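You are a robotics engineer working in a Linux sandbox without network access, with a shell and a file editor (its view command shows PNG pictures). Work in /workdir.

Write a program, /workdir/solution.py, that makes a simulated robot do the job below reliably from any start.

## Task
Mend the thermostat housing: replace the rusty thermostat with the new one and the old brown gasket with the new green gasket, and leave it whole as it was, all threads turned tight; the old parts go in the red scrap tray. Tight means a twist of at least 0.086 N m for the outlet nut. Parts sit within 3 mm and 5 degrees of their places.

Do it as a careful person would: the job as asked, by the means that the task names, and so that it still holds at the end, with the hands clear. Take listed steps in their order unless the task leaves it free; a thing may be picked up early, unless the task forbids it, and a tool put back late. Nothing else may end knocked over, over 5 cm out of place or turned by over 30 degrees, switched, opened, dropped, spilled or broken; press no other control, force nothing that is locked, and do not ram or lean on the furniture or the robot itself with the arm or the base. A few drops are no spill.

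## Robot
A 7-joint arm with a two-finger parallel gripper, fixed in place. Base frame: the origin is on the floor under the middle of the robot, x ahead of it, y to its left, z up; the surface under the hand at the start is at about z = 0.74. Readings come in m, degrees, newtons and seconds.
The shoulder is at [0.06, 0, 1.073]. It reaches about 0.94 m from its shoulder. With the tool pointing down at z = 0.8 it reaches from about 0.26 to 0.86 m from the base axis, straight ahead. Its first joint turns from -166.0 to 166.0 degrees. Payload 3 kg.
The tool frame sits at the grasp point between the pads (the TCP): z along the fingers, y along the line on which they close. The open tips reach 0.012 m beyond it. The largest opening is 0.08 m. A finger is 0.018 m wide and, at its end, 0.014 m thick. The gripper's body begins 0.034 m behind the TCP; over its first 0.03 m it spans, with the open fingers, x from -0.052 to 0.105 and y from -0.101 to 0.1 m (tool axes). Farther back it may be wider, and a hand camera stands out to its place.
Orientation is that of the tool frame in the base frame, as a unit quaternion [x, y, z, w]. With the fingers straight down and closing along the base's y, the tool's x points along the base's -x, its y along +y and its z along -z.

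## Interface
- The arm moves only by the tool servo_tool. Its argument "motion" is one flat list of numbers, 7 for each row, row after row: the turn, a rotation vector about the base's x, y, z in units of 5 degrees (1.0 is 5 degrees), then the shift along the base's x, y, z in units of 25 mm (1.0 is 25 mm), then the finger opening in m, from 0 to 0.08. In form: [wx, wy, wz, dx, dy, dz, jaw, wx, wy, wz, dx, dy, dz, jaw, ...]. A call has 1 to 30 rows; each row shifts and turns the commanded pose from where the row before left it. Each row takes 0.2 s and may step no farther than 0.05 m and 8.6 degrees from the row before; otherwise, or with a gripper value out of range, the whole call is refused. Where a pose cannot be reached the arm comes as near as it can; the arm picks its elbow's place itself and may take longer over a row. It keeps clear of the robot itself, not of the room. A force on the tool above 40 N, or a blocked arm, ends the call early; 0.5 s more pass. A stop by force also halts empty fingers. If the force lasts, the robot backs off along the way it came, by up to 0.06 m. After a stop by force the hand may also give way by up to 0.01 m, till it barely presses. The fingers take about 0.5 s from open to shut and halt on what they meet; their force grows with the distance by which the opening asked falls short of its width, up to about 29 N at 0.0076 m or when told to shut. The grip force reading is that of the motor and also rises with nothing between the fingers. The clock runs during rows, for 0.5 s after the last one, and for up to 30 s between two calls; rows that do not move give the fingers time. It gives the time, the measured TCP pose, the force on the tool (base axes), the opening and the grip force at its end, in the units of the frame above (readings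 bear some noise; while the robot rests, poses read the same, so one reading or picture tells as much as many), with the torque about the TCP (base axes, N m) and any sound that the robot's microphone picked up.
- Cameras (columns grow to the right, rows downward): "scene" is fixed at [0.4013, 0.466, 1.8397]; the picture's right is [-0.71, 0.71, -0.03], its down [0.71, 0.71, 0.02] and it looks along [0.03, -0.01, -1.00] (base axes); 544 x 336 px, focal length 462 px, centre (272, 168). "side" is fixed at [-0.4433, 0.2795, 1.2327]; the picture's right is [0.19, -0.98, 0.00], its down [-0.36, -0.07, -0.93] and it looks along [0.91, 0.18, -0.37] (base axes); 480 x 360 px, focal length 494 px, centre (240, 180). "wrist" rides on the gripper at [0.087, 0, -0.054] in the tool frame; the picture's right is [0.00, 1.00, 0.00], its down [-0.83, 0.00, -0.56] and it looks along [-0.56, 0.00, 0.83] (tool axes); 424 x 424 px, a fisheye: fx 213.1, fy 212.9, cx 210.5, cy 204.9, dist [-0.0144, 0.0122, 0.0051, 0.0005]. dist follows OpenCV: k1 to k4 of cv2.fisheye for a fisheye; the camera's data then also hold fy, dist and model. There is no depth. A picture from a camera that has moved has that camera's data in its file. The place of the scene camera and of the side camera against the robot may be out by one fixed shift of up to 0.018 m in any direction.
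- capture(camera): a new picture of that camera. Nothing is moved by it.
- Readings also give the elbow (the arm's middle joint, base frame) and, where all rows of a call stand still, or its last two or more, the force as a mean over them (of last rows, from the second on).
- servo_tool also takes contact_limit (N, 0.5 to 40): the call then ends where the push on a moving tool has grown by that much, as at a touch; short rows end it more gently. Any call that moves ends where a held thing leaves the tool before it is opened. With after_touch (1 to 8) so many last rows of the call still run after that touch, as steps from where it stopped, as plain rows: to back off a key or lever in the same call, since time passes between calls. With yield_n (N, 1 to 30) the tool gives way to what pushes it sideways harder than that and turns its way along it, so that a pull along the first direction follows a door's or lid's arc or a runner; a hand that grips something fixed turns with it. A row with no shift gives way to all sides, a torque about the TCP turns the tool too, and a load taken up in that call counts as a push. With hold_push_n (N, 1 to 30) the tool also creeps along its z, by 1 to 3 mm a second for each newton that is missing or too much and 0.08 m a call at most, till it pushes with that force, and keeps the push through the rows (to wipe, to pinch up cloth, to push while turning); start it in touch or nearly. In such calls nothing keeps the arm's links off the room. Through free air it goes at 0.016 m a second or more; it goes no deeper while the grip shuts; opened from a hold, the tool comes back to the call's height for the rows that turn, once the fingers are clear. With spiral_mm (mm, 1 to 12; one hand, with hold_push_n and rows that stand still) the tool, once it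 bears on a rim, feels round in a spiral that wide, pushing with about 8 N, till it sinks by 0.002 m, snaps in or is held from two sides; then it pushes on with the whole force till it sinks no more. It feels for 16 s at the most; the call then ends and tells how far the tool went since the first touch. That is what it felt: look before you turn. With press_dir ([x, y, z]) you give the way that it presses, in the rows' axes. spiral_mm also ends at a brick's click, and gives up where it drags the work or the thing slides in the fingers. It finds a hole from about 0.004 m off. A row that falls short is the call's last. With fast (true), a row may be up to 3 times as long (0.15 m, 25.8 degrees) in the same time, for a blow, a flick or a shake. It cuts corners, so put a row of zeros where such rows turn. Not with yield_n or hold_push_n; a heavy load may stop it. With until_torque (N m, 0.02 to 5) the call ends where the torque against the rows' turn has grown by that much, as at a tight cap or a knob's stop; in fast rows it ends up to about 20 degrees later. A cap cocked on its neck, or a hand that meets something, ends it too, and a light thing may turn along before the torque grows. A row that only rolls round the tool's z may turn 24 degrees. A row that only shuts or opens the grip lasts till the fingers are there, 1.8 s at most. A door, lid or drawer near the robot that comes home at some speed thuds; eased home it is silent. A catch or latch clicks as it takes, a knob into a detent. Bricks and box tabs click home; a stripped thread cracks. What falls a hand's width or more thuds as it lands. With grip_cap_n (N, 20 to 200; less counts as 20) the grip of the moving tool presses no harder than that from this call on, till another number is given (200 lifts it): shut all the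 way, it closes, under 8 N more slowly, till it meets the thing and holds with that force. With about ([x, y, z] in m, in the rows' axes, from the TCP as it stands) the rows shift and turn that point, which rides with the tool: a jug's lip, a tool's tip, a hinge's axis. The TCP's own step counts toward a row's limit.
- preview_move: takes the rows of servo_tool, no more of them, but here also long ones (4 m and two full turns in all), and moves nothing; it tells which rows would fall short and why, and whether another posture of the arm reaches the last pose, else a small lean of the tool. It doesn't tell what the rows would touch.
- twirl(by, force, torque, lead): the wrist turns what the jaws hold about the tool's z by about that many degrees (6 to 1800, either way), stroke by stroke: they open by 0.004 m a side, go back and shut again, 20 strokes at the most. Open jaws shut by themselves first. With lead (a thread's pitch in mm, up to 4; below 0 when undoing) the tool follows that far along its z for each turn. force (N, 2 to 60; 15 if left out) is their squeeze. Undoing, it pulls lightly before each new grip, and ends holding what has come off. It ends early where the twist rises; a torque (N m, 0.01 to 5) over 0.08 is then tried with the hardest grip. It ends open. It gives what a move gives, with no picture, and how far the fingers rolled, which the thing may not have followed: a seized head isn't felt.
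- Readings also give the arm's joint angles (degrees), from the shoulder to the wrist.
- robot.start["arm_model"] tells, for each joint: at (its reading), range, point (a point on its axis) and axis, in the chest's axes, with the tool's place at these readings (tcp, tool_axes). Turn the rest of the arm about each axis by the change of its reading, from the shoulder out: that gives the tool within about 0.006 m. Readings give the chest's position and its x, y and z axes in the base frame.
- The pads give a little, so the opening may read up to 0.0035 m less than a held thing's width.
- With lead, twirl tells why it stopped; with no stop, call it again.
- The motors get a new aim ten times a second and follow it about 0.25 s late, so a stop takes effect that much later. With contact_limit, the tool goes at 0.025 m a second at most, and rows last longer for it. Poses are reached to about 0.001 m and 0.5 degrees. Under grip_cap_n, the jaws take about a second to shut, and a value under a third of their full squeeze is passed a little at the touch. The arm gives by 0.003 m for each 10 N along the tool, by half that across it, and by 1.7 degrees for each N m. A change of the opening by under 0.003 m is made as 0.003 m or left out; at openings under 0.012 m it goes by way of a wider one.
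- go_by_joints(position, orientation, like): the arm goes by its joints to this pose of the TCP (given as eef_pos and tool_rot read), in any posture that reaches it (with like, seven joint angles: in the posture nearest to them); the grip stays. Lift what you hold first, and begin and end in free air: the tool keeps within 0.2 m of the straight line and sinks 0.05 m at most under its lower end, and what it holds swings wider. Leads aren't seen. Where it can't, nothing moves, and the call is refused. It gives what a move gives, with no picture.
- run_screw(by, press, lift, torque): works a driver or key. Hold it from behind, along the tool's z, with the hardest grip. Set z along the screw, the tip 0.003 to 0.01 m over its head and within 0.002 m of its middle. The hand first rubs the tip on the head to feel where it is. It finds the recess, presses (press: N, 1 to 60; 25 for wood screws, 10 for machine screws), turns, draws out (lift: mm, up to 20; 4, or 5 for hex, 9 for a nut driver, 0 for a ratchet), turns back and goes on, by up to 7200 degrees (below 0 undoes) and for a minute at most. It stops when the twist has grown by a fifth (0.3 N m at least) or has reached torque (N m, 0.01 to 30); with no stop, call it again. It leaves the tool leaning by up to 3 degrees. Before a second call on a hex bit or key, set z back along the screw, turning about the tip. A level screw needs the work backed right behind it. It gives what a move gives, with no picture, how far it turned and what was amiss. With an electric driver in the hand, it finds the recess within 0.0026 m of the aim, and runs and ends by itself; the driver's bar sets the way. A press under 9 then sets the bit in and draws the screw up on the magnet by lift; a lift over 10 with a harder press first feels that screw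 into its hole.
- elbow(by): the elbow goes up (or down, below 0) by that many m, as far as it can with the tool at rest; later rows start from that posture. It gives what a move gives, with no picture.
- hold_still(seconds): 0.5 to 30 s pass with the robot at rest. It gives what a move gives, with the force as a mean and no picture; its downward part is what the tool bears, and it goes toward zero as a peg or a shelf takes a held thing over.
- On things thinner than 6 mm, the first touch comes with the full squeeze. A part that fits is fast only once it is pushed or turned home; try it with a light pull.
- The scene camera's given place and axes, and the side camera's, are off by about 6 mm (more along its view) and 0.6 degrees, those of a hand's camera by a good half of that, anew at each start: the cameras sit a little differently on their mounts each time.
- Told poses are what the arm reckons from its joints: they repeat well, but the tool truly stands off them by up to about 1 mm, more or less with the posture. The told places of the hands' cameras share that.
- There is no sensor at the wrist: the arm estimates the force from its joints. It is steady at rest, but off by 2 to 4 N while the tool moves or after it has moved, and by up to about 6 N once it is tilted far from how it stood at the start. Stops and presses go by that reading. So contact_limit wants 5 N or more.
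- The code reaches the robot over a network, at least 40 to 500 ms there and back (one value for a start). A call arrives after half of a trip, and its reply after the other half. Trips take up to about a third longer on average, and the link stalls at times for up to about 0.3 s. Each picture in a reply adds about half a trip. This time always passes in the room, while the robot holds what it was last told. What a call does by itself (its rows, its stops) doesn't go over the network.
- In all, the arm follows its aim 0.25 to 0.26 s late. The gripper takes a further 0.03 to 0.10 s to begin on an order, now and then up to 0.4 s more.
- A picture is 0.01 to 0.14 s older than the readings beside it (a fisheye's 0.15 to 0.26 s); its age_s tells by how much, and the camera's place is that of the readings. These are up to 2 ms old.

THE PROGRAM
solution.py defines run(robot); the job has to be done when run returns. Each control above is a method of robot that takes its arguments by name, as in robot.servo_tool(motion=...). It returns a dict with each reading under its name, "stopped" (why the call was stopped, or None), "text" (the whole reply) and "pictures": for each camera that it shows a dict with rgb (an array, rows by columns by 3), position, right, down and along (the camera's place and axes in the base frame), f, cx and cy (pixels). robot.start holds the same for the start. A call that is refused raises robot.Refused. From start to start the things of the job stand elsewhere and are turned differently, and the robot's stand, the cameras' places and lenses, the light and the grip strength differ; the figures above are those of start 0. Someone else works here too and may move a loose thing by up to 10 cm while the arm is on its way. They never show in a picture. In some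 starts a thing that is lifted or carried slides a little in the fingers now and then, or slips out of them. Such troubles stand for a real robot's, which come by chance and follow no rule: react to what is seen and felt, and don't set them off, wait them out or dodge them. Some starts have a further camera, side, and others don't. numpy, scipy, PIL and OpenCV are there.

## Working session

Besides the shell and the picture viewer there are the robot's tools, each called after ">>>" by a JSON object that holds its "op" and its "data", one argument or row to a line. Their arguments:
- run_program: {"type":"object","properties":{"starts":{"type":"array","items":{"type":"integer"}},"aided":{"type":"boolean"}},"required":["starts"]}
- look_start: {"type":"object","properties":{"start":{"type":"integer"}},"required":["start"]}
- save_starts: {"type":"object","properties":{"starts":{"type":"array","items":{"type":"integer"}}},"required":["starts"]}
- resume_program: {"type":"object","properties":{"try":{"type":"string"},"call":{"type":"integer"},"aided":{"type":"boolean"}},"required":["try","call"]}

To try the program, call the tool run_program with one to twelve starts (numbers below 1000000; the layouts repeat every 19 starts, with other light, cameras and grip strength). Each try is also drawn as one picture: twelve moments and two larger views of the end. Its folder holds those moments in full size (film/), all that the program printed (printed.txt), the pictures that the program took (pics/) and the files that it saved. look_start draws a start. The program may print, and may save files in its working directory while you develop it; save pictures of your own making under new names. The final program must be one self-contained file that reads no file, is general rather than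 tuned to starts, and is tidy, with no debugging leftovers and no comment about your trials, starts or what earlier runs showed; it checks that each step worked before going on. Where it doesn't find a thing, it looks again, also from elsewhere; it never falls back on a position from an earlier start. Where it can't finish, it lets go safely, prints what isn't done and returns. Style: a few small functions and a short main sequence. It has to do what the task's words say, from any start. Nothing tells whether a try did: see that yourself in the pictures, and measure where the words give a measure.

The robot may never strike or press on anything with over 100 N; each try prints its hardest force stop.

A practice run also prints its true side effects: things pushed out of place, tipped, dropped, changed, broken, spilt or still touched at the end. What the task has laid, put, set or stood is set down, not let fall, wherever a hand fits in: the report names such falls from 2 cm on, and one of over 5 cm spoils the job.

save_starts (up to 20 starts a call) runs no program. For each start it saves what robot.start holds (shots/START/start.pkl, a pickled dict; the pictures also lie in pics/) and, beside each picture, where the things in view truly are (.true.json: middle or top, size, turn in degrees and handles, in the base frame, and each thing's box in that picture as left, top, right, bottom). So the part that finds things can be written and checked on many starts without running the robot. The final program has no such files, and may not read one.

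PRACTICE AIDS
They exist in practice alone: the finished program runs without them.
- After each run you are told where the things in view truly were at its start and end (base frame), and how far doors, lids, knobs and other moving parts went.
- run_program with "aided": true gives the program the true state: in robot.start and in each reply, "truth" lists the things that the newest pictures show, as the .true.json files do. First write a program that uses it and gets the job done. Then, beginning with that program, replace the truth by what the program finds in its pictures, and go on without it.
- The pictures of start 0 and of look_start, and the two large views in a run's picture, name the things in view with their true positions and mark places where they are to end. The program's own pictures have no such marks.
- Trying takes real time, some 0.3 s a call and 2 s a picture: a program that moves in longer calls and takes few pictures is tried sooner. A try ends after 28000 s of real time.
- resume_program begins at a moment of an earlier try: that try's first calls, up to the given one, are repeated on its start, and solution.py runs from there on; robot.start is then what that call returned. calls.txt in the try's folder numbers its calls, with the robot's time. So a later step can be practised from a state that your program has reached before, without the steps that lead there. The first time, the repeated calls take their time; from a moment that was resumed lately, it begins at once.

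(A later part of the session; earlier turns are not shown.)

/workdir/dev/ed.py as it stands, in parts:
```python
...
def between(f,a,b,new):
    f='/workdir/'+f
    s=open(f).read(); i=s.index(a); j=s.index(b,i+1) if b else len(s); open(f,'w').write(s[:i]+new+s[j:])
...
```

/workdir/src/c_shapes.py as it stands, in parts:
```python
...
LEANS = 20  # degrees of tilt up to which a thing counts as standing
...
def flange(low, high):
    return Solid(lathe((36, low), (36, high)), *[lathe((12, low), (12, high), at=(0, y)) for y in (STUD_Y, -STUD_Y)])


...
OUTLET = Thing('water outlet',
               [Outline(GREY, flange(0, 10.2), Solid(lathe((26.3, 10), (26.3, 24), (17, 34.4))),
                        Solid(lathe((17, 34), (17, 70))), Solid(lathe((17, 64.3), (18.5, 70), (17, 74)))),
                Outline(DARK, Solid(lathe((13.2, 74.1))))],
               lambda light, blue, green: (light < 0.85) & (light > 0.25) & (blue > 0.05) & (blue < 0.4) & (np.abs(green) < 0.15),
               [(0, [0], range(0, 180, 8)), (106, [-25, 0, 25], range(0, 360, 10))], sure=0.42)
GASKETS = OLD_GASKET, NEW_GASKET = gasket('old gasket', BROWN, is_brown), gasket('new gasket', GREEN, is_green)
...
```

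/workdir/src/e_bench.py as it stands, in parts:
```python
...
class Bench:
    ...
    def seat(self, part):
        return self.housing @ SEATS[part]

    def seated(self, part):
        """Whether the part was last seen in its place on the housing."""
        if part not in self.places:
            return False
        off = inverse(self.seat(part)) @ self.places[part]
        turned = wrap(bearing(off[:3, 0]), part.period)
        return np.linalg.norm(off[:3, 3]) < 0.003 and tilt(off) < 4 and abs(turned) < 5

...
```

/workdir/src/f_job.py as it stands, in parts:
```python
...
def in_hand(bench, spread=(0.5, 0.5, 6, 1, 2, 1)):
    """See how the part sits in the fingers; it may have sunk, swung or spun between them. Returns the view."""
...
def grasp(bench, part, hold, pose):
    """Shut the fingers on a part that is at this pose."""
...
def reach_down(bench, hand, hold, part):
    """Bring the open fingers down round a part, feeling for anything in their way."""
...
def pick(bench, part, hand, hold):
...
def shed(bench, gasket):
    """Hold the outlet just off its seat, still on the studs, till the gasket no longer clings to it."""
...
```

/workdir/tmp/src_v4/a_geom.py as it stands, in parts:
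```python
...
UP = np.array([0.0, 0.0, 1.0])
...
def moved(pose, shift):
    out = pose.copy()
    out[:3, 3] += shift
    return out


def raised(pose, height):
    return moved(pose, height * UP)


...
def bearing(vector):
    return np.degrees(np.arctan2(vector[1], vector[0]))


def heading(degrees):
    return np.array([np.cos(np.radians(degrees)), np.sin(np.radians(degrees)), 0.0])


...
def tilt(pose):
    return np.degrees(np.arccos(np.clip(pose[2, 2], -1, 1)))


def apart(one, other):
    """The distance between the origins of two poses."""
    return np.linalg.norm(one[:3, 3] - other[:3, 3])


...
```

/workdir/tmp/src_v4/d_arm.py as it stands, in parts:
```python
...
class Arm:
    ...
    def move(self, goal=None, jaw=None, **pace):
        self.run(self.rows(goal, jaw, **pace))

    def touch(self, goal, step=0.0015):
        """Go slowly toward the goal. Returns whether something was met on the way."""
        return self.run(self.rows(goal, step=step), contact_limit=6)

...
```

```bash
cd /workdir && ls; ls tries 2>/dev/null | tail -20; cat dev/lg.sh dev/res.sh dev/build.sh dev/hook.py dev/drop.py; cat dev/ed.py dev/vt.py
```

```text
__pycache__
dev
pics
runs
shots
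solution.py
src
start0
tmp
#!/bin/bash
# compact log: lg.sh RUN [from call] [lines] [width]
awk -v a=${2:-0} '$1>=a' /workdir/runs/$1/log.txt | grep -v -E "\.stroke|look v|> (inspect|lower|put)|comes_off -> False" | sed -e 's/   */ /g' -e 's/stopped in row/row/' -e 's/the force on the tool changed by as much as was/touch/' | cut -c1-${4:-190} | head -${3:-80}
#!/bin/bash
# usage: res.sh RUN:CALL:FIRST_STEP:LAST_STEP ...  -> solution.py that goes on from those calls with the bench as it was known
cd /workdir
python - "$@" > tmp/res_main.py <<'P'
import sys,pickle,glob,base64,zlib,numpy as np
sts=[]
for arg in sys.argv[1:]:
    run,call,a,b=arg.split(':'); call=int(call)
    vs=[pickle.load(open(f,'rb')) for f in glob.glob(f'runs/{run}/v*.pkl')]
    v=max((v for v in vs if v['call']<=call),key=lambda v:v['call']); d=pickle.load(open(f'runs/{run}/bench.pkl','rb'))
    clock=float([l for l in open(f'runs/{run}/calls.txt') if l.startswith(f'{call} ')][0].split()[1])
    sts.append(dict(clock=clock,a=int(a),b=int(b),bare=np.packbits(d['bare']).tobytes(),n=len(d['bare']),corner=d['corner'].tolist(),mount=v['mount'].tolist(),table=float(v['table']),places={k:p.tolist() for k,p in v['places'].items()},jaw=float(v['jaw'])))
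print(f'''

def restore(bench):
    st = _ST[0]
    things = {{t.name: t for t in [HOUSING, OUTLET, OLD_GASKET, NEW_GASKET, OLD_THERMOSTAT, NEW_THERMOSTAT, *NUTS.values(), TRAY, REST, LEAFLET]}}
    n = st['n']; bench.bare = np.unpackbits(np.frombuffer(st['bare'], np.uint8))[:n * n].reshape(n, n) > 0
    bench.corner, bench.mount, bench.table = np.array(st['corner']), np.array(st['mount']), st['table']
    bench.places = {{things[k]: np.array(p) for k, p in st['places'].items()}}; bench.arm.jaw = st['jaw']
    return True
import pickle, base64, zlib
_ST = pickle.loads(zlib.decompress(base64.b64decode({base64.b64encode(zlib.compress(pickle.dumps(sts)))!r})))
_init = Arm.__init__
def _init2(self, robot):
    if 'arm_model' not in robot.start: robot.start['arm_model'] = dict(point=[[0.06, 0, 0]] * 2)
    _ST.sort(key=lambda st: abs(st['clock'] - robot.start['clock']))
    STEPS[:] = [('restore', restore)] + STEPS[_ST[0]['a']:_ST[0]['b']]
    _init(self, robot)
Arm.__init__ = _init2
''')
P
dev/build.sh tmp/res_main.py
#!/bin/bash
# usage: build.sh [main file]   (with hooks)
cd /workdir; cat src/[a-z]_*.py $1 dev/hook.py > solution.py; python -m py_compile solution.py && wc -l solution.py


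# ======== development hooks (not part of the final program)
import pickle as _pk, time as _t, traceback as _tb
_LOG = open('log.txt', 'w'); _S = dict(n=0, calls=0, depth=0, clock=0, truth=None, bench=None)
def _log(*a): print('%4d %6.1f' % (_S['calls'], _S['clock']), ' ' * _S['depth'], *a, file=_LOG, flush=True)
def _f(x):
    if isinstance(x, np.ndarray) and x.shape == (4, 4):
        t = tilt(x)
        return '<%.1f %.1f %.1f y%.1f t%.1f>' % (*(x[:3, 3] * 1000), bearing(x[:3, 0]), t)
    if isinstance(x, Thing): return x.name.replace(' ', '_')
    if isinstance(x, View): return 'v%d' % getattr(x, 'n', -1)
    if isinstance(x, (float, np.floating)): return '%.4g' % x
    if isinstance(x, (list, tuple)): return '[' + ' '.join(_f(y) for y in x[:4]) + (' ..%d' % len(x) if len(x) > 4 else '') + ']'
    if isinstance(x, np.ndarray): return _f(list(x.ravel()))
    if isinstance(x, (str, int, bool, type(None), np.bool_)): return str(x)
    return ''
def _trace(owner, name, enter=True):
    fn = getattr(owner, name) if owner else globals()[name]
    def wrapped(*a, **k):
        args = ' '.join(_f(x) for x in a)
        if enter: _log('>', name, args)
        _S['depth'] += 1; t = _t.process_time()
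        try: r = fn(*a, **k)
        except Exception as e:
            _S['depth'] -= 1; _log('!', name, type(e).__name__, e); raise
        _S['depth'] -= 1
        if r is not None or not enter: _log('=', name, '' if enter else args, '->', _f(r), '(%.1fs)' % (_t.process_time() - t))
        return r
    if owner: setattr(owner, name, wrapped)
    else: globals()[name] = wrapped
_look = Bench.look
def _look2(self, hand=None):
    v = _look(self, hand); v.n = _S['n']; _S['n'] += 1; _S['bench'] = self
    _pk.dump(dict(pictures={'wrist': _S['pic']}, reading={k: x for k, x in self.arm.read.items() if k != 'pictures'}, truth=_S['truth'] or [], mount=self.mount, table=self.table, call=_S['calls'], jaw=self.arm.jaw, width=self.arm.held_width,
                  places={t.name: p for t, p in self.places.items()}, load=self.load and (self.load[0].name, self.load[2])), open('v%d.pkl' % v.n, 'wb'))
    _log('look', 'v%d' % v.n, _f(self.arm.pose), 'gap', self.arm.gap)
    return v
Bench.look = _look2
class _Robot:
    def __init__(s, r): s.r = r; s.start = r.start; s.Refused = r.Refused
    def __getattr__(s, name):
        def call(**k):
            r = getattr(s.r, name)(**k); _S['calls'] += 1; _S['clock'] = r.get('clock', _S['clock']); _S['truth'] = r.get('truth')
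            if name == 'capture': _S['pic'] = list(r['pictures'].values())[0]
            odd = [l for l in r['text'].split('\n') if any(w in l for w in ('sound', 'short', 'reach', 'hear', 'limit'))]
            if r['stopped'] or odd: _log('  stop:', (r['stopped'] or '')[:70], r.get('eef_pos'), 'F', r.get('wrist_force'), 'gap', r.get('finger_gap'), *[l[:150] for l in odd if l not in (r['stopped'] or '')])
            elif 'wrist_force' in r and np.abs(r['wrist_force']).max() > 14: _log('  force:', r['eef_pos'], r['wrist_force'])
            return r
        return call
for _n in ('sightings',): _trace(Bench, _n, False)
for _n in ('search', 'inspect'): _trace(Bench, _n)
for _n in ('find_housing', 'calibrate', 'survey', 'pick', 'put', 'lower', 'unscrew', 'start_thread', 'run_down', 'shed', 'recover', 'take_off_nut', 'take_off_outlet', 'scrap', 'withdraw', 'fit', 'fit_nut'):
    if _n in globals(): _trace(None, _n)
for _n in ('plan_pick', 'comes_off', 'strokes_up'):
    if _n in globals(): _trace(None, _n, False)
_ih = in_hand
_tr = track
def track(*a, **k):
    r = _tr(*a, **k); _S.setdefault('m', []).append(r[0]); return r
def in_hand(bench, *spread):
    g = bench.load[2]; _S['m'] = []; v = _ih(bench, *spread); d = bench.load[2] @ inverse(g)
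    _log('in_hand match %.2f' % _S['m'][0], 'wide %.2f' % max(_S['m'][1:]) if len(_S['m']) > 1 else '', 'shift', (1000 * (bench.load[2] - g)[:3, 3]).round(1), 'turn', Rot.from_matrix(d[:3, :3]).as_rotvec(degrees=True).round(1))
    return v
_st = stroke
def stroke(bench, side, way, strokes, *more):
    a = bench.arm; e = (1000 * (a.pose - a.aim)[:3, 3]).round(1); r = _st(bench, side, way, strokes, *more)
    _log('.stroke', strokes, r, 'e0', e, 'e1', (1000 * (a.pose - a.aim)[:3, 3]).round(1), 'gap', a.gap, 'F', a.read['wrist_force'], 'J7', a.read['joint angles'][6])
    return r
STEPS = [(s[0], globals()[s[1].__name__], *s[2:]) for s in STEPS]
_run = run
def run(robot):
    try: _run(_Robot(robot))
    except Exception: _log(_tb.format_exc()); print('CRASH', _tb.format_exc()[-300:])
    b = _S['bench']
    if b: _pk.dump(dict(bare=b.bare, corner=b.corner, mount=b.mount, places={t.name: p for t, p in b.places.items()}), open('bench.pkl', 'wb'))
    _log('end')


# ======== development only: let parts fall in mid-carry to exercise the recovery
_D = dict(rng=None, done=set(), now=False, p=0.5)
_travel0, _run0 = Bench.travel, Arm.run
def _travel1(self, goal):
    if _D['rng'] is None: _D['rng'] = np.random.default_rng(int(self.arm.robot.start['pictures']['wrist']['rgb'].sum()))
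    key = self.load and (self.load[0], OLD_THERMOSTAT in self.places and self.seated(OLD_THERMOSTAT) or NEW_THERMOSTAT in self.places and not self.seated(NEW_THERMOSTAT))
    if key and key not in _D['done']:
        _D['done'].add(key); _D['now'] = _D['rng'].random() < _D['p']
    try: _travel0(self, goal)
    finally: _D['now'] = False
def _run1(self, rows, **o):
    if not _D['now']: return _run0(self, rows, **o)
    k = int(_D['rng'].uniform(0.05, 0.95) * len(rows)); w = self.held_width
    rows = [list(r) for r in rows[:k + 2]] + [[0] * 7] * 2
    rows = rows[:k] + [r[:6] + [min(w + 0.014, 0.08)] for r in rows[k:]] + [[0] * 7] * 4
    self.held_width = 0.0; _run0(self, rows); self.aim = self.pose; _log('DROP', k, _f(self.pose))
    raise Mishap('dropped on purpose')
Bench.travel, Arm.run = _travel1, _run1
def sub(f,a,b,n=1):
    f='/workdir/'+f
    s=open(f).read(); assert s.count(a)>=1,(f,a); open(f,'w').write(s.replace(a,b) if n==0 else s.replace(a,b,n))
def between(f,a,b,new):
    f='/workdir/'+f
    s=open(f).read(); i=s.index(a); j=s.index(b,i+1) if b else len(s); open(f,'w').write(s[:i]+new+s[j:])
A,B,C,D,E,F=['src/'+x for x in ('a_geom.py','b_vision.py','c_shapes.py','d_arm.py','e_bench.py','f_job.py')]
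import pickle, glob, os, sys
for f in ('a_geom','b_vision','c_shapes','d_arm','e_bench','f_job'):
    if os.path.exists(f'/workdir/src/{f}.py'): exec(open(f'/workdir/src/{f}.py').read())
np.set_printoptions(precision=2, suppress=True, linewidth=170)
def load(f, mount=None):
    c=pickle.load(open(f,'rb')); v=View(list(c['pictures'].values())[0], c.get('mount',np.zeros(6)) if mount is None else mount); v.c=c; v.rgb=list(c['pictures'].values())[0]['rgb']
    if 'reading' in c:
        v.tool=np.eye(4); v.tool[:3,:3]=Rot.from_quat(c['reading']['tool_rot']).as_matrix(); v.tool[:3,3]=c['reading']['eef_pos']; v.gap=c['reading']['finger_gap']; v.hand=v.tool; v.fingers=[(b,v.tool@frame(yaw=y)@frame((0,v.gap/2,0))) for y in (0,180) for b in FINGER_SHADOW] if v.dist is not None else []; v.open&=~v.covered(v.fingers)
    v.truth=c.get('truth',[]); v.name=f
    return v
def truth(v,name): return [t for t in v.truth if t['name']==name]
def true_housing(v):
    t=truth(v,'thermostat rest')[0]; ang=t['yaw']+90; u=heading(ang); w=heading(ang+90)
    c=np.array(t['centre'])+0.04*u+0.19*w
    return frame(round(c@u,2)*u+round(c@w,2)*w+0.74*UP, ang)
def draw(v, items, scale=3, crop=None, edges=0):
    im=cv2.resize(v.rgb.astype(np.uint8)[...,::-1],None,fx=scale,fy=scale,interpolation=cv2.INTER_CUBIC)
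    allp=[]
    for it in items:
        shape,pose=it[:2]
        p,px,n,sh,_=edge_points(v,shape,inverse(v.pose)@pose,[*v.fingers,*(it[2] if len(it)>2 else ())])
        allp.append(px)
        for q in px: cv2.circle(im,tuple((((q+0.5)*scale-0.5)*16).astype(int)),16,(0,0,255),-1,cv2.LINE_AA,4)
        if edges:
            o,s=find_edges(v,px,n,sh,edges)
            for q,ss in zip(px+o[:,None]*n,s):
                if ss>0.15: cv2.circle(im,tuple((((q+0.5)*scale-0.5)*16).astype(int)),12,(0,255,0),-1,cv2.LINE_AA,4)
    if crop is not None:
        if np.isscalar(crop):
            a=np.vstack(allp); c=(a.min(0)+a.max(0))/2 if len(a) else np.array([212,212]); c=np.clip(c,crop/2,np.array(v.rgb.shape[1::-1])-crop/2); crop=[int(c[0]-crop/2),int(c[1]-crop/2)]+[int(c[0]-crop/2)+crop,int(c[1]-crop/2)+crop]
        im=im[int(crop[1]*scale):int(crop[3]*scale),int(crop[0]*scale):int(crop[2]*scale)]
    return np.ascontiguousarray(im)
def tile(ims,cols,out='/workdir/tmp/m.png'):
    h=max(i.shape[0] for i in ims); w=max(i.shape[1] for i in ims)
    ims=[cv2.copyMakeBorder(i,0,h-i.shape[0],0,w-i.shape[1],0) for i in ims]
    while len(ims)%cols: ims.append(ims[0]*0)
    cv2.imwrite(out,np.vstack([np.hstack(ims[i:i+cols]) for i in range(0,len(ims),cols)]))
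def ortho(v,pose,half,res,grid=10):
    xs=np.arange(-half[0],half[0],res); ys=np.arange(-half[1],half[1],res)
    X,Y=np.meshgrid(xs,ys[::-1]); px=v.project(apply(pose,MM*np.c_[X.ravel(),Y.ravel(),0*X.ravel()])).reshape(*X.shape,2).astype(np.float32)
    im=cv2.remap(v.rgb.astype(np.uint8)[...,::-1].copy(),px[...,0],px[...,1],cv2.INTER_CUBIC)
    if grid:
        for x in np.arange(-(half[0]//grid)*grid,half[0],grid):
            for y in np.arange(-(half[1]//grid)*grid,half[1],grid):
                cv2.circle(im,(int(round((x+half[0])/res)),int(round((half[1]-y)/res))-1),2 if x==0 or y==0 else 1,(0,0,255),-1)
    return im
from scipy.spatial import cKDTree
def shape_ba(items, P, sig, reaches=(8,5,3,2,2), verbose=True):
    """items: list of (view, fn(P)->(shape, to_camera, screens), keys it depends on). P dict of floats; sig dict of prior sigmas for free keys."""
    keys=list(sig); P0=dict(P); idx={k:i for i,k in enumerate(keys)}
    for reach in reaches:
        A=np.diag([1/sig[k]**2 for k in keys]); b=np.array([(P[k]-P0[k])/sig[k]**2 for k in keys]); tot=[]; Js=[]
        for v,fn,ks in items:
            shape,T,scr=fn(P)
            p,px,n,sh,_=edge_points(v,shape,T,scr)
            if len(px)<3: continue
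            o,s=find_edges(v,px,n,sh,reach); found=px+o[:,None]*n
            J=np.zeros((len(px),len(keys)))
            for k in ks:
                if k not in idx: continue
                h=min(0.02*sig[k],0.05); Q=dict(P); Q[k]+=h
                s2,T2,scr2=fn(Q); _,px2,n2,_,_=edge_points(v,s2,T2,scr2)
                if len(px2)==len(px): d=((px2-px)*n).sum(1)
                else:
                    dd,j=cKDTree(px2).query(px); d=((px2[j]-px)*unit(n+n2[j])).sum(1)*(dd<1.5)
                J[:,idx[k]]=np.where(np.abs(d)<0.5,d,0)/h
            Js.append(J); tot.append(np.c_[-o,s])
        J=np.vstack(Js); r,tr=np.vstack(tot).T; step=np.zeros(len(keys))
        for w in np.geomspace(reach,reach/4,5):
            wt=tr/(1+((r+J@step)/w)**2)**2
            step=-np.linalg.solve(J.T@(J*wt[:,None])+A,J.T@(wt*r)+b)
        for k in keys: P[k]+=step[idx[k]]
        e=r+J@step
        if verbose: print('reach',reach,'n',len(r),'good',((np.abs(e)<1)&(tr>0.2)).mean().round(2),'mad',np.median(np.abs(e[tr>0.2])).round(3))
    return P
THINGS={t.name:t for t in [HOUSING,OUTLET,OLD_GASKET,NEW_GASKET,OLD_THERMOSTAT,NEW_THERMOSTAT,*NUTS.values(),TRAY,REST,LEAFLET]}
class FakeRobot:
    def __init__(s,reading=None):
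        s.start=pickle.load(open('/workdir/shots/0/start.pkl','rb'))
        if reading: s.start.update(reading)
def bench_of(v):
    b=Bench(FakeRobot(v.c['reading'])); b.mount=v.c['mount']; b.table=v.c['table']; b.places={THINGS[k]:p for k,p in v.c['places'].items()}
    f=os.path.dirname(v.name)+'/bench.pkl'
    if os.path.exists(f):
        d=pickle.load(open(f,'rb')); b.bare,b.corner=d['bare'],d['corner']
    return b
def P(x): return '<%.1f %.1f %.1f y%.1f t%.1f>' % (*(x[:3, 3] * 1000), bearing(x[:3, 0]), tilt(x))
```

```bash
cd /workdir && ls runs | tail -12; R=$(ls runs | grep ^030); dev/lg.sh $R 0 70 170; ls runs/$R | head -30
```

```text
024_start28
024_start29
024_start30
024_start31
024_start32
024_start33
025_start29
026_start26
027_start29
028_start27
029_start24
030_start30
 0 0.0 > take_off_outlet 
 0 0.0 > search water_outlet [0.4453 0.516 0.7399]
 9 539.2 = sightings water_outlet [v0 v1 v2] -> [[0.697 <361.6 423.8 776.0 y28.8 t106.0>] [0.6969 <361.6 423.8 776.0 y28.8 t106.0>] [0.6969 <361.6 423.8 776.0 y28.8 t106.
 15 558.6 = sightings water_outlet [v3 v4] <361.6 423.8 776.0 y28.8 t106.0> 0.06 -> [[0.5257 <362.1 423.9 776.9 y29.5 t106.3>] [0.4955 <362.1 423.9 776.9 y29.5 t106.3>] [
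 15 558.6 = inspect -> <362.1 423.9 776.9 y29.5 t106.3> (2.8s)
 15 558.6 = search -> <362.1 423.9 776.9 y29.5 t106.3> (13.3s)
 15 558.6 = take_off_outlet -> True (13.3s)
 15 558.6 > scrap old_gasket
 22 572.1 = sightings scrap_tray [v5 v6] <240.0 719.8 739.9 y45.0 t0.0> 0.06 -> [[0.9661 <240.6 721.1 739.9 y44.9 t0.0>] [0.9361 <240.6 721.1 739.9 y44.9 t0.0>] [0.545 <2
 22 572.1 = inspect -> <240.6 721.1 739.9 y44.9 t0.0> (0.7s)
 29 586.7 = sightings old_gasket [v7 v8] <445.3 516.0 809.9 y45.0 t0.0> 0.06 -> [[0.2205 <446.7 516.5 807.4 y46.5 t1.6>] [0.1905 <446.7 516.5 807.4 y46.5 t1.6>] [0.1555 <
 29 586.7 = sightings old_gasket [v8] <445.3 516.0 809.9 y45.0 t0.0> 0.2 -> [[0.3264 <557.4 361.7 766.4 y8.2 t170.2>] [0.2903 <447.2 517.4 809.4 y46.3 t1.1>] [0.2603 <447
 29 586.7 > search old_gasket [0.4453 0.516 0.8099]
 38 611.4 = sightings old_gasket [v9 v10 v11] -> [[0.456 <393.2 515.5 785.7 y69.9 t62.2>] [0.4458 <393.3 515.3 785.1 y69.4 t62.0>] [0.3674 <389.7 515.2 787.5 y69.9 t118.1
 44 647.5 = sightings old_gasket [v12 v13] <393.2 515.5 785.7 y69.9 t62.2> 0.06 -> [[0.4554 <393.8 515.5 784.6 y68.9 t61.8>] [0.2126 <443.9 514.7 808.8 y43.9 t1.1>] [0.17
 44 647.5 = inspect -> <393.8 515.5 784.6 y68.9 t61.8> (4.6s)
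 44 647.5 = search -> <393.8 515.5 784.6 y68.9 t61.8> (30.5s)
 44 647.5 = plan_pick old_gasket -> None (1.1s)
 44 647.5 = plan_pick old_gasket -> None (1.0s)
 44 647.5 = plan_pick old_gasket -> [0.9804 <384.6 543.5 802.6 y178.8 t165.0> 0.6281] (3.7s)
 44 647.5 > pick old_gasket <384.6 543.5 802.6 y178.8 t165.0> 
 58 676.8 in_hand match 0.34 wide 0.38 shift [-2.9 -0.2 0.2] turn [-0.3 -0.3 -4. ]
 59 681.5 stop: row 6: the held thing left the tool; the commanded pose is [0.3837, 0.5436, 0.8305] F [-1.5, 0.4, 0.1] gap 0.0
 59 681.5 ! pick Mishap the part slipped out of the fingers
 59 681.5 ! scrap Mishap the part slipped out of the fingers
 59 681.5 > recover 
 62 685.4 > search old_gasket [0.3972 0.515 0.8129]
 71 701.8 = sightings old_gasket [v15 v16 v17] -> [[0.3757 <395.3 514.6 784.9 y74.2 t62.7>] [0.3753 <395.3 514.6 784.9 y74.1 t62.6>] [0.3752 <395.3 514.6 784.8 y74.1 t62.
 77 735.2 = sightings old_gasket [v18 v19] <395.3 514.6 784.9 y74.2 t62.7> 0.06 -> [[0.4388 <394.6 514.5 785.6 y75.3 t63.8>] [0.1977 <474.5 480.0 760.9 y-19.1 t169.8>] [0
 77 735.2 = sightings old_gasket [v19] <395.3 514.6 784.9 y74.2 t62.7> 0.2 -> [[0.4976 <394.2 514.0 784.8 y74.9 t63.7>] [0.2032 <445.1 517.2 809.8 y48.6 t0.4>] [0.1581 <4
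 83 751.6 = sightings old_gasket [v20 v21] <394.2 514.0 784.8 y74.9 t63.7> 0.06 -> [[0.4122 <394.8 514.6 785.6 y75.1 t63.8>] [0.2233 <475.8 482.0 759.6 y-17.3 t176.4>] [0
 83 751.6 = sightings old_gasket [v21] <394.2 514.0 784.8 y74.9 t63.7> 0.2 -> [[0.3908 <395.3 514.7 785.1 y74.7 t63.1>] [0.2083 <390.0 529.2 766.1 y-19.4 t170.4>] [0.1752
 89 768.5 = sightings old_gasket [v22 v23] <395.3 514.7 785.1 y74.7 t63.1> 0.06 -> [[0.4242 <394.8 514.3 785.7 y75.4 t63.9>] [0.216 <474.1 482.5 761.9 y-16.4 t172.3>] [0.
 89 768.5 = sightings old_gasket [v23] <395.3 514.7 785.1 y74.7 t63.1> 0.2 -> [[0.4965 <394.5 514.2 785.1 y75.1 t63.8>] [0.2126 <445.3 517.3 809.9 y48.6 t0.5>] [0.1298 <4
 95 785.3 = sightings old_gasket [v24 v25] <564.4 371.3 743.4 y108.0 t1.1> 0.06 -> [[0.2999 <444.1 514.5 810.0 y48.1 t0.5>] [0.09008 <559.5 361.3 740.3 y-72.3 t1.1>] [0.0
 95 785.3 = sightings old_gasket [v25] <564.4 371.3 743.4 y108.0 t1.1> 0.2 -> [[0.3499 <444.1 514.5 810.0 y48.1 t0.5>] [0.1243 <431.7 411.8 837.0 y-94.9 t170.6>] [0.07089
 104 805.9 = sightings old_gasket [v26 v27 v28] -> [[0.3405 <394.2 514.5 785.1 y75.0 t63.2>] [0.3336 <394.3 514.5 784.9 y74.9 t63.0>] [0.3298 <394.2 514.6 785.0 y75.1 t63
 110 837.4 = sightings old_gasket [v29 v30] <394.2 514.5 785.1 y75.0 t63.2> 0.06 -> [[0.4008 <394.9 514.5 785.9 y75.1 t63.6>] [0.2345 <476.7 481.8 758.8 y-18.1 t177.6>] [
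 110 837.4 = sightings old_gasket [v30] <394.2 514.5 785.1 y75.0 t63.2> 0.2 -> [[0.437 <394.4 514.5 785.1 y75.1 t63.6>] [0.1959 <444.0 514.8 810.7 y45.1 t0.7>] [0.156 <42
 116 853.4 = sightings old_gasket [v31 v32] <394.4 514.5 785.1 y75.1 t63.6> 0.06 -> [[0.3976 <394.8 514.5 785.7 y75.1 t63.7>] [0.2356 <476.9 481.5 758.9 y-18.3 t175.8>] [
 116 853.4 = sightings old_gasket [v32] <394.4 514.5 785.1 y75.1 t63.6> 0.2 -> [[0.3752 <395.3 514.5 785.3 y74.6 t63.1>] [0.2175 <532.8 364.6 755.2 y-133.6 t0.0>] [0.1911
 122 870.4 = sightings old_gasket [v33 v34] <395.3 514.5 785.3 y74.6 t63.1> 0.06 -> [[0.4062 <394.8 514.5 785.8 y75.1 t63.8>] [0.2235 <475.7 481.8 759.9 y-17.7 t178.3>] [
 122 870.4 = sightings old_gasket [v34] <395.3 514.5 785.3 y74.6 t63.1> 0.2 -> [[0.4724 <394.6 514.1 785.2 y75.0 t63.8>] [0.2121 <444.9 517.1 809.7 y48.5 t0.2>] [0.1561 <
 128 889.3 = sightings old_gasket [v35 v36] <399.8 554.7 763.7 y146.9 t169.9> 0.06 -> [[0.2528 <426.4 492.4 767.2 y15.1 t164.6>] [0.2183 <400.4 551.5 763.4 y152.2 t171.9>
 128 889.3 = sightings old_gasket [v36] <399.8 554.7 763.7 y146.9 t169.9> 0.2 -> [[0.2405 <412.3 492.6 785.9 y-162.5 t0.3>] [0.2275 <399.8 553.2 763.8 y145.7 t170.0>] [0.
 138 913.0 = sightings old_gasket [v37 v38 v39] -> [[0.505 <395.1 513.6 782.8 y73.9 t62.8>] [0.2667 <549.8 369.9 765.2 y92.9 t172.5>] [0.2615 <549.2 370.4 765.5 y92.7 t17
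 144 942.0 = sightings old_gasket [v40 v41] <395.1 513.6 782.8 y73.9 t62.8> 0.06 -> [[0.4268 <394.6 514.5 785.6 y75.4 t63.8>] [0.2216 <396.6 538.8 767.8 y162.5 t177.3>] [
 144 942.0 = inspect -> <394.6 514.5 785.6 y75.4 t63.8> (5.0s)
 144 942.0 = search -> <394.6 514.5 785.6 y75.4 t63.8> (122.6s)
 144 942.0 > scrap old_gasket
 151 957.0 = sightings scrap_tray [v42 v43] <240.6 721.1 739.9 y44.9 t0.0> 0.06 -> [[0.9109 <240.4 720.8 739.9 y44.9 t0.0>] [0.8809 <240.4 720.8 739.9 y44.9 t0.0>] [0.513
 151 957.0 = inspect -> <240.4 720.8 739.9 y44.9 t0.0> (0.7s)
 158 969.8 = sightings old_gasket [v44 v45] <394.6 514.5 785.6 y75.4 t63.8> 0.06 -> [[0.4056 <394.8 514.4 785.8 y75.0 t63.6>] [0.2264 <476.0 482.3 759.5 y-17.7 t178.0>] [
 158 969.8 = inspect -> <394.8 514.4 785.8 y75.0 t63.6> (3.0s)
 158 969.8 = plan_pick old_gasket -> None (1.1s)
 158 969.8 = plan_pick old_gasket -> None (1.0s)
 158 969.8 = plan_pick old_gasket -> [0.8503 <383.0 541.2 804.1 y-175.8 t165.0> 0.627] (3.2s)
 158 969.8 > pick old_gasket <383.0 541.2 804.1 y-175.8 t165.0> 
 170 995.6 in_hand match 0.41 wide 0.41 shift [-0.9 -0.4 0.2] turn [-0.2 -0. -0.2]
 171 999.9 stop: row 5: the held thing left the tool; the commanded pose is [0.3822, 0.5423, 0.8257] F [-1.3, 0.0, -1.1] gap 0.0
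 171 999.9 ! pick Mishap the part slipped out of the fingers
 171 999.9 ! scrap Mishap the part slipped out of the fingers
 171 999.9 > recover 
 174 1003.8 > search old_gasket [0.3954 0.5147 0.8077]
 183 1020.4 = sightings old_gasket [v47 v48 v49] -> [[0.3933 <395.1 514.0 784.9 y73.5 t62.7>] [0.3929 <395.1 514.0 784.9 y73.5 t62.7>] [0.3921 <395.1 514.1 784.8 y73.5 t6
 189 1054.5 = sightings old_gasket [v50 v51] <395.1 514.0 784.9 y73.5 t62.7> 0.06 -> [[0.4662 <394.8 513.9 785.8 y74.6 t63.7>] [0.2077 <444.2 514.9 808.3 y44.3 t2.6>] [0.
 189 1054.5 = inspect -> <394.8 513.9 785.8 y74.6 t63.7> (3.1s)
 189 1054.5 = search -> <394.8 513.9 785.8 y74.6 t63.7> (27.0s)
 189 1054.5 > scrap old_gasket
 196 1067.3 = sightings scrap_tray [v52 v53] <240.4 720.8 739.9 y44.9 t0.0> 0.06 -> [[0.8913 <240.6 720.9 739.9 y44.9 t0.0>] [0.8614 <240.6 720.9 739.9 y44.9 t0.0>] [0.53
bench.pkl
calls.txt
film
film.png
log.txt
pics
printed.txt
solution.py
v0.pkl
v1.pkl
v10.pkl
v100.pkl
v101.pkl
v102.pkl
v103.pkl
v104.pkl
v105.pkl
v106.pkl
v107.pkl
v108.pkl
v109.pkl
v11.pkl
v110.pkl
v111.pkl
v112.pkl
v113.pkl
v114.pkl
v115.pkl
v116.pkl
v117.pkl
```

```bash
cd /workdir && cp -r src tmp/src_v5 && python - <<'E'
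exec(open('dev/ed.py').read())
between(F,'def pick(bench','def shed(','''def pick(bench, part, hand, hold):
    """Take hold of the part and lift it. A pose of the hand in which that fails is shunned from then on."""
    pose = bench.places[part]
    bench.failed.append(hand)
    reach_down(bench, hand, hold, part)
    grasp(bench, part, hold, pose)
    in_hand(bench, (1, 1, 0.3, 0.5, 0.5, 2))
    below = [gasket for gasket in GASKETS if bench.seated(gasket)]
    if part is OUTLET and below and apart(pose, bench.seat(OUTLET)) < 0.008:
        shed(bench, below[0])
    else:
        lift(bench, part, pose)
    bench.failed.pop()


def lift(bench, part, pose):
    """Lift the held part. A gasket that leans on the housing is also drawn out from under the flange."""
    arm, away = bench.arm, 0.03 * heading(bearing((pose - bench.housing)[:3, 3]))
    leaning = part in GASKETS and LEANS < tilt(pose) < 180 - LEANS and apart(pose, bench.housing) < 0.13
    if leaning:
        arm.touch(moved(arm.aim, away + 0.003 * UP), 0.004)
    arm.move(raised(arm.aim, 0.028), step=0.005)
    if leaning:
        arm.touch(moved(arm.aim, away), 0.004)


''')
E
dev/res.sh 024_start30:299:3:5
```

```text
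1728 solution.py
```

>>> {"op": "resume_program", "data": {
  "try": "024_start30",
  "call": 299,
  "aided": true
}}

```text
start 30: the program ran to its end; ended at 821 s after 129 calls; force stops 0; side effects: none; picture: runs/031_start30/film.png
truly, at the start (base frame, m): new thermostat middle [0.628, 0.39, 0.765], turned 45.0 degrees; new green gasket middle [0.719, 0.253, 0.749], turned 147.0 degrees; water outlet middle [0.445, 0.516, 0.85], turned -45.0 degrees; outlet nut middle [0.409, 0.553, 0.829], turned -45.0 degrees; outlet nut middle [0.482, 0.479, 0.829], turned -45.0 degrees; old brown gasket middle [0.438, 0.509, 0.819], turned -45.0 degrees; red scrap tray inside top [0.24, 0.721, 0.744], turned -45.0 degrees
truly, at the end (base frame, m): new thermostat middle [0.628, 0.39, 0.765], turned 45.0 degrees; new green gasket middle [0.719, 0.253, 0.749], turned 147.0 degrees; water outlet middle [0.359, 0.389, 0.767], turned -11.0 degrees; outlet nut middle [0.19, 0.489, 0.746], turned -30.0 degrees; outlet nut middle [0.467, 0.372, 0.748], turned 12.0 degrees; rusty thermostat middle [0.445, 0.516, 0.805], turned -45.0 degrees; old brown gasket middle [0.209, 0.752, 0.753], turned 30.0 degrees; red scrap tray inside top [0.24, 0.721, 0.744], turned -45.0 degrees; red scrap tray middle [0.24, 0.721, 0.755], turned -45.0 degrees
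The thermostat and the gasket are replaced, both nuts are tight and the old parts lie in the tray.
```

```bash
cd /workdir && dev/lg.sh 031_start30 0 40 150 | grep -v sightings; awk 'length>120 {print FILENAME":"FNR": "length}' src/*.py | wc -l;  awk 'length>120 {print FILENAME":"FNR": "$0}' src/*.py
```

```text
 0 0.0 > take_off_outlet 
 0 0.0 > search water_outlet [0.4453 0.516 0.7399]
 15 558.1 = inspect -> <362.4 423.9 776.7 y29.2 t106.1> (2.8s)
 15 558.1 = search -> <362.4 423.9 776.7 y29.2 t106.1> (12.7s)
 15 558.1 = take_off_outlet -> True (12.7s)
 15 558.1 > scrap old_gasket
 22 571.5 = inspect -> <240.6 721.1 739.9 y44.9 t0.0> (0.6s)
 29 586.1 > search old_gasket [0.4453 0.516 0.8099]
 44 647.8 = inspect -> <392.6 515.5 785.6 y71.2 t63.5> (3.3s)
 44 647.8 = search -> <392.6 515.5 785.6 y71.2 t63.5> (30.2s)
 44 647.8 = plan_pick old_gasket -> None (0.9s)
 44 647.8 = plan_pick old_gasket -> None (0.9s)
 44 647.8 = plan_pick old_gasket -> [0.8627 <382.5 543.0 803.9 y-179.5 t165.0> 0.6278] (3.3s)
 44 647.8 > pick old_gasket <382.5 543.0 803.9 y-179.5 t165.0> 
 55 672.7 in_hand match 0.11 wide 0.38 shift [0. 0. 0.] turn [0. 0. 0.]
 56 677.0 stop: row 5: touch aske [0.3752, 0.5435, 0.8082] F [-1.6, 0.7, 3.7] gap 0.0124
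 59 686.3 stop: row 21: the held thing left the tool; the commanded pose is [0.4812, 0.2164, 0.7977] F [-1.2, -1.6, 0.1] gap 0.0
 59 686.3 ! lower Mishap the part slipped out of the fingers
 59 686.3 ! put Mishap the part slipped out of the fingers
 59 686.3 ! scrap Mishap the part slipped out of the fingers
 59 686.3 > recover 
 62 690.6 > search old_gasket [0.4859 0.1863 0.7785]
 77 735.7 = inspect -> <477.6 213.6 739.9 y99.2 t0.0> (1.6s)
 77 735.7 = search -> <477.6 213.6 739.9 y99.2 t0.0> (22.7s)
 77 735.7 > scrap old_gasket
 85 751.1 = inspect -> <240.6 721.1 739.9 y44.9 t0.0> (0.9s)
 93 765.8 = inspect -> <477.6 213.5 739.9 y99.2 t0.0> (1.6s)
 93 765.8 = plan_pick old_gasket -> [0.0905 <488.1 158.8 758.3 y-170.8 t165.0> 0.03824] (0.2s)
 93 765.8 > pick old_gasket <488.1 158.8 758.3 y-170.8 t165.0> 
32
src/b_vision.py:254:         misses = [ndimage.map_coordinates(depth, view.project(laid).T[::-1], order=0, cval=99) for view, depth in zip(views, depths)]
src/c_shapes.py:67:         return Thing(name, [Outline(DARK, ring), Outline(-BLUE, valve), Outline(0.8 * BLUE, *bridge), Outline(None, cage)],
src/c_shapes.py:68:                      lambda light, blue, green: ((light < 0.45) | (blue < -0.3) | (blue > 0.05)) & (blue < 0.4) & (np.abs(green) < 0.45),
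src/c_shapes.py:69:                      [(0, [0], range(0, 180, 12)), (61, [0, 60, 120], range(0, 360, 15)), (132, [0, 90], range(0, 360, 15))], sure=0.45)
src/c_shapes.py:103:                lambda light, blue, green: (light < 0.85) & (light > 0.25) & (blue > 0.05) & (blue < 0.4) & (np.abs(green) < 0.15),
src/c_shapes.py:108: TRAY = Thing('scrap tray', [Outline(RED, Solid(*[lathe((9.5, 0), (11.7, 28.3), at=(x, y), sides=16) for x in (68, -68) for y in (98, -98)]))],
src/c_shapes.py:113: REST = Thing('thermostat rest', [Outline(-BLUE, Solid(box((-35, 35), (-35, 35), (0, 32)))), Outline(DARK, Solid(lathe((20, 32.1))))],
src/c_shapes.py:115: LEAFLET = Thing('leaflet', [Outline(None, Solid(box((0, 193), (-210, 210), [0]), box([135], (-210, 210), [265])))], None, [])
src/c_shapes.py:122: ASSEMBLY = Thing('housing', [*HOUSING.shape, Outline(None, *[Solid(apply(SEATS[OUTLET], body.points)) for body in OUTLET.bulk])],
src/c_shapes.py:127: FINGER = [Solid(box((-9, 9), (0, 14), (-7, 12))), Solid(box((-10, 10), (7, 15), [-5]), box((-10, 10), (17, 28), (-24, -35)))]
src/c_shapes.py:131:         Solid(box([105], (-23, 23), [-41]), box([69], (-23, 23), [-65]), box((83, 120), (-23, 23), [-85]), box([119], (-23, 23), [-61])),
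src/d_arm.py:138:         """If the elbow or the wrist has turned over, rise to that height and go by the joints into the usual posture."""
src/e_bench.py:15: SKIN = {solid: surface_points(solid, min(solid.radius / 6, 0.03 if solid is HAND[-1] else 0.012)) for solid in HAND + FINGER}
src/e_bench.py:22:         ours, theirs = [np.array([(*apply(pose, body.middle), body.radius) for body, pose in group]) for group in (bodies, others)]
src/e_bench.py:130:         return [self.overview(apply(self.housing, (x, y, 0)), bearing(self.housing[:3, 0]) + turn) for x, y, turn in stations]
src/e_bench.py:155:         shifts = apply(self.housing, [(x, y, 0) for x in np.arange(0.07, 0.4, 0.005) for y in np.arange(-0.4, 0.4, 0.01)])
src/e_bench.py:166:         spots = apply(self.housing, [(x, y, 0) for x in np.arange(-0.3, 0.16, 0.02) for y in np.arange(-0.44, 0.45, 0.02)])
src/e_bench.py:188:                     if np.linalg.norm(point[:2]) < 1.1 and (last is None or np.linalg.norm(point - last[:3, 3]) < within):
src/e_bench.py:195:             rise, lean = (0, 0) if thing in (TRAY, REST) else (1, 1) if len(showing) == 1 else (5, 8 if tilt(start) > 5 else 3)
src/e_bench.py:219:         masks = [ndimage.binary_opening(view.mask(thing.colour) & ~view.covered(rusty), np.ones((3, 3))) for view in views]
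src/e_bench.py:289:             views = self.overviews(stations) if stations else [self.overview(near, out + turn, 0.2) for turn in (0, 120, -70)]
src/e_bench.py:302:     hints = [hint for picture in arm.robot.start['pictures'].values() for hint in bench.sightings(ASSEMBLY, [View(picture)])]
src/f_job.py:73:         bases = [np.r_[np.c_[np.cross(way, down), way, down, point], [[0, 0, 0, 1]]] for way in (normal, -normal) for point in upper]
src/f_job.py:74:         return [(0.002 * abs(pitch), base @ frame(pitch=pitch) @ frame((0, 0, -0.004))) for base in bases for pitch in PITCHES]
src/f_job.py:79: TAB, TAB_SIDES = Hold((-55.6, 0, 10.5), 4.5, 18, 2.4, (90, -90), SKEWS), Pinch((-52, 0, 6), 2, 32, 17.4, across=(0, 1, 0))
src/f_job.py:84: FLATS, COLLAR = Hold((0, 0, 9), 4, 24, 12.4, range(0, 360, 60), (0, -15, 15, 30)), Hold((0, 0, 3), 1.6, 26, 16, None, SKEWS)
src/f_job.py:90:            **dict.fromkeys(NUTS.values(), [Pinch((0, 0, 5), 1.6, 24, 14)]), OUTLET: [Pinch((0, 0, 52), 2, 55, 34, (0, 0, 1))]}
src/f_job.py:135:         return cost if cost == np.inf else cost + (plan_put(bench, part, hold, inverse(hand) @ pose, goal) or [np.inf])[0]
src/f_job.py:200:     match, seen = track(part.shape, pose, [view], spread, screens, (12, 7, 4, 2, 2) if spread[2] > 2 else (4, 2, 2), view.hand)
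src/f_job.py:326:     """Pick the part up so that it can go to the goal. Where no grip allows that, give it a better place and return False."""
src/f_job.py:452:             arm.run([row for turn in range(0, 61, 6) for row in arm.rows(axis @ frame(yaw=-turn) @ inverse(axis) @ start)])
src/f_job.py:519:     """Scrap an old part. If that fails once it is out of the housing, the work goes on and it gets another try at the end."""
```

```bash
cd /workdir && dev/build.sh
```

```text
1709 solution.py
```

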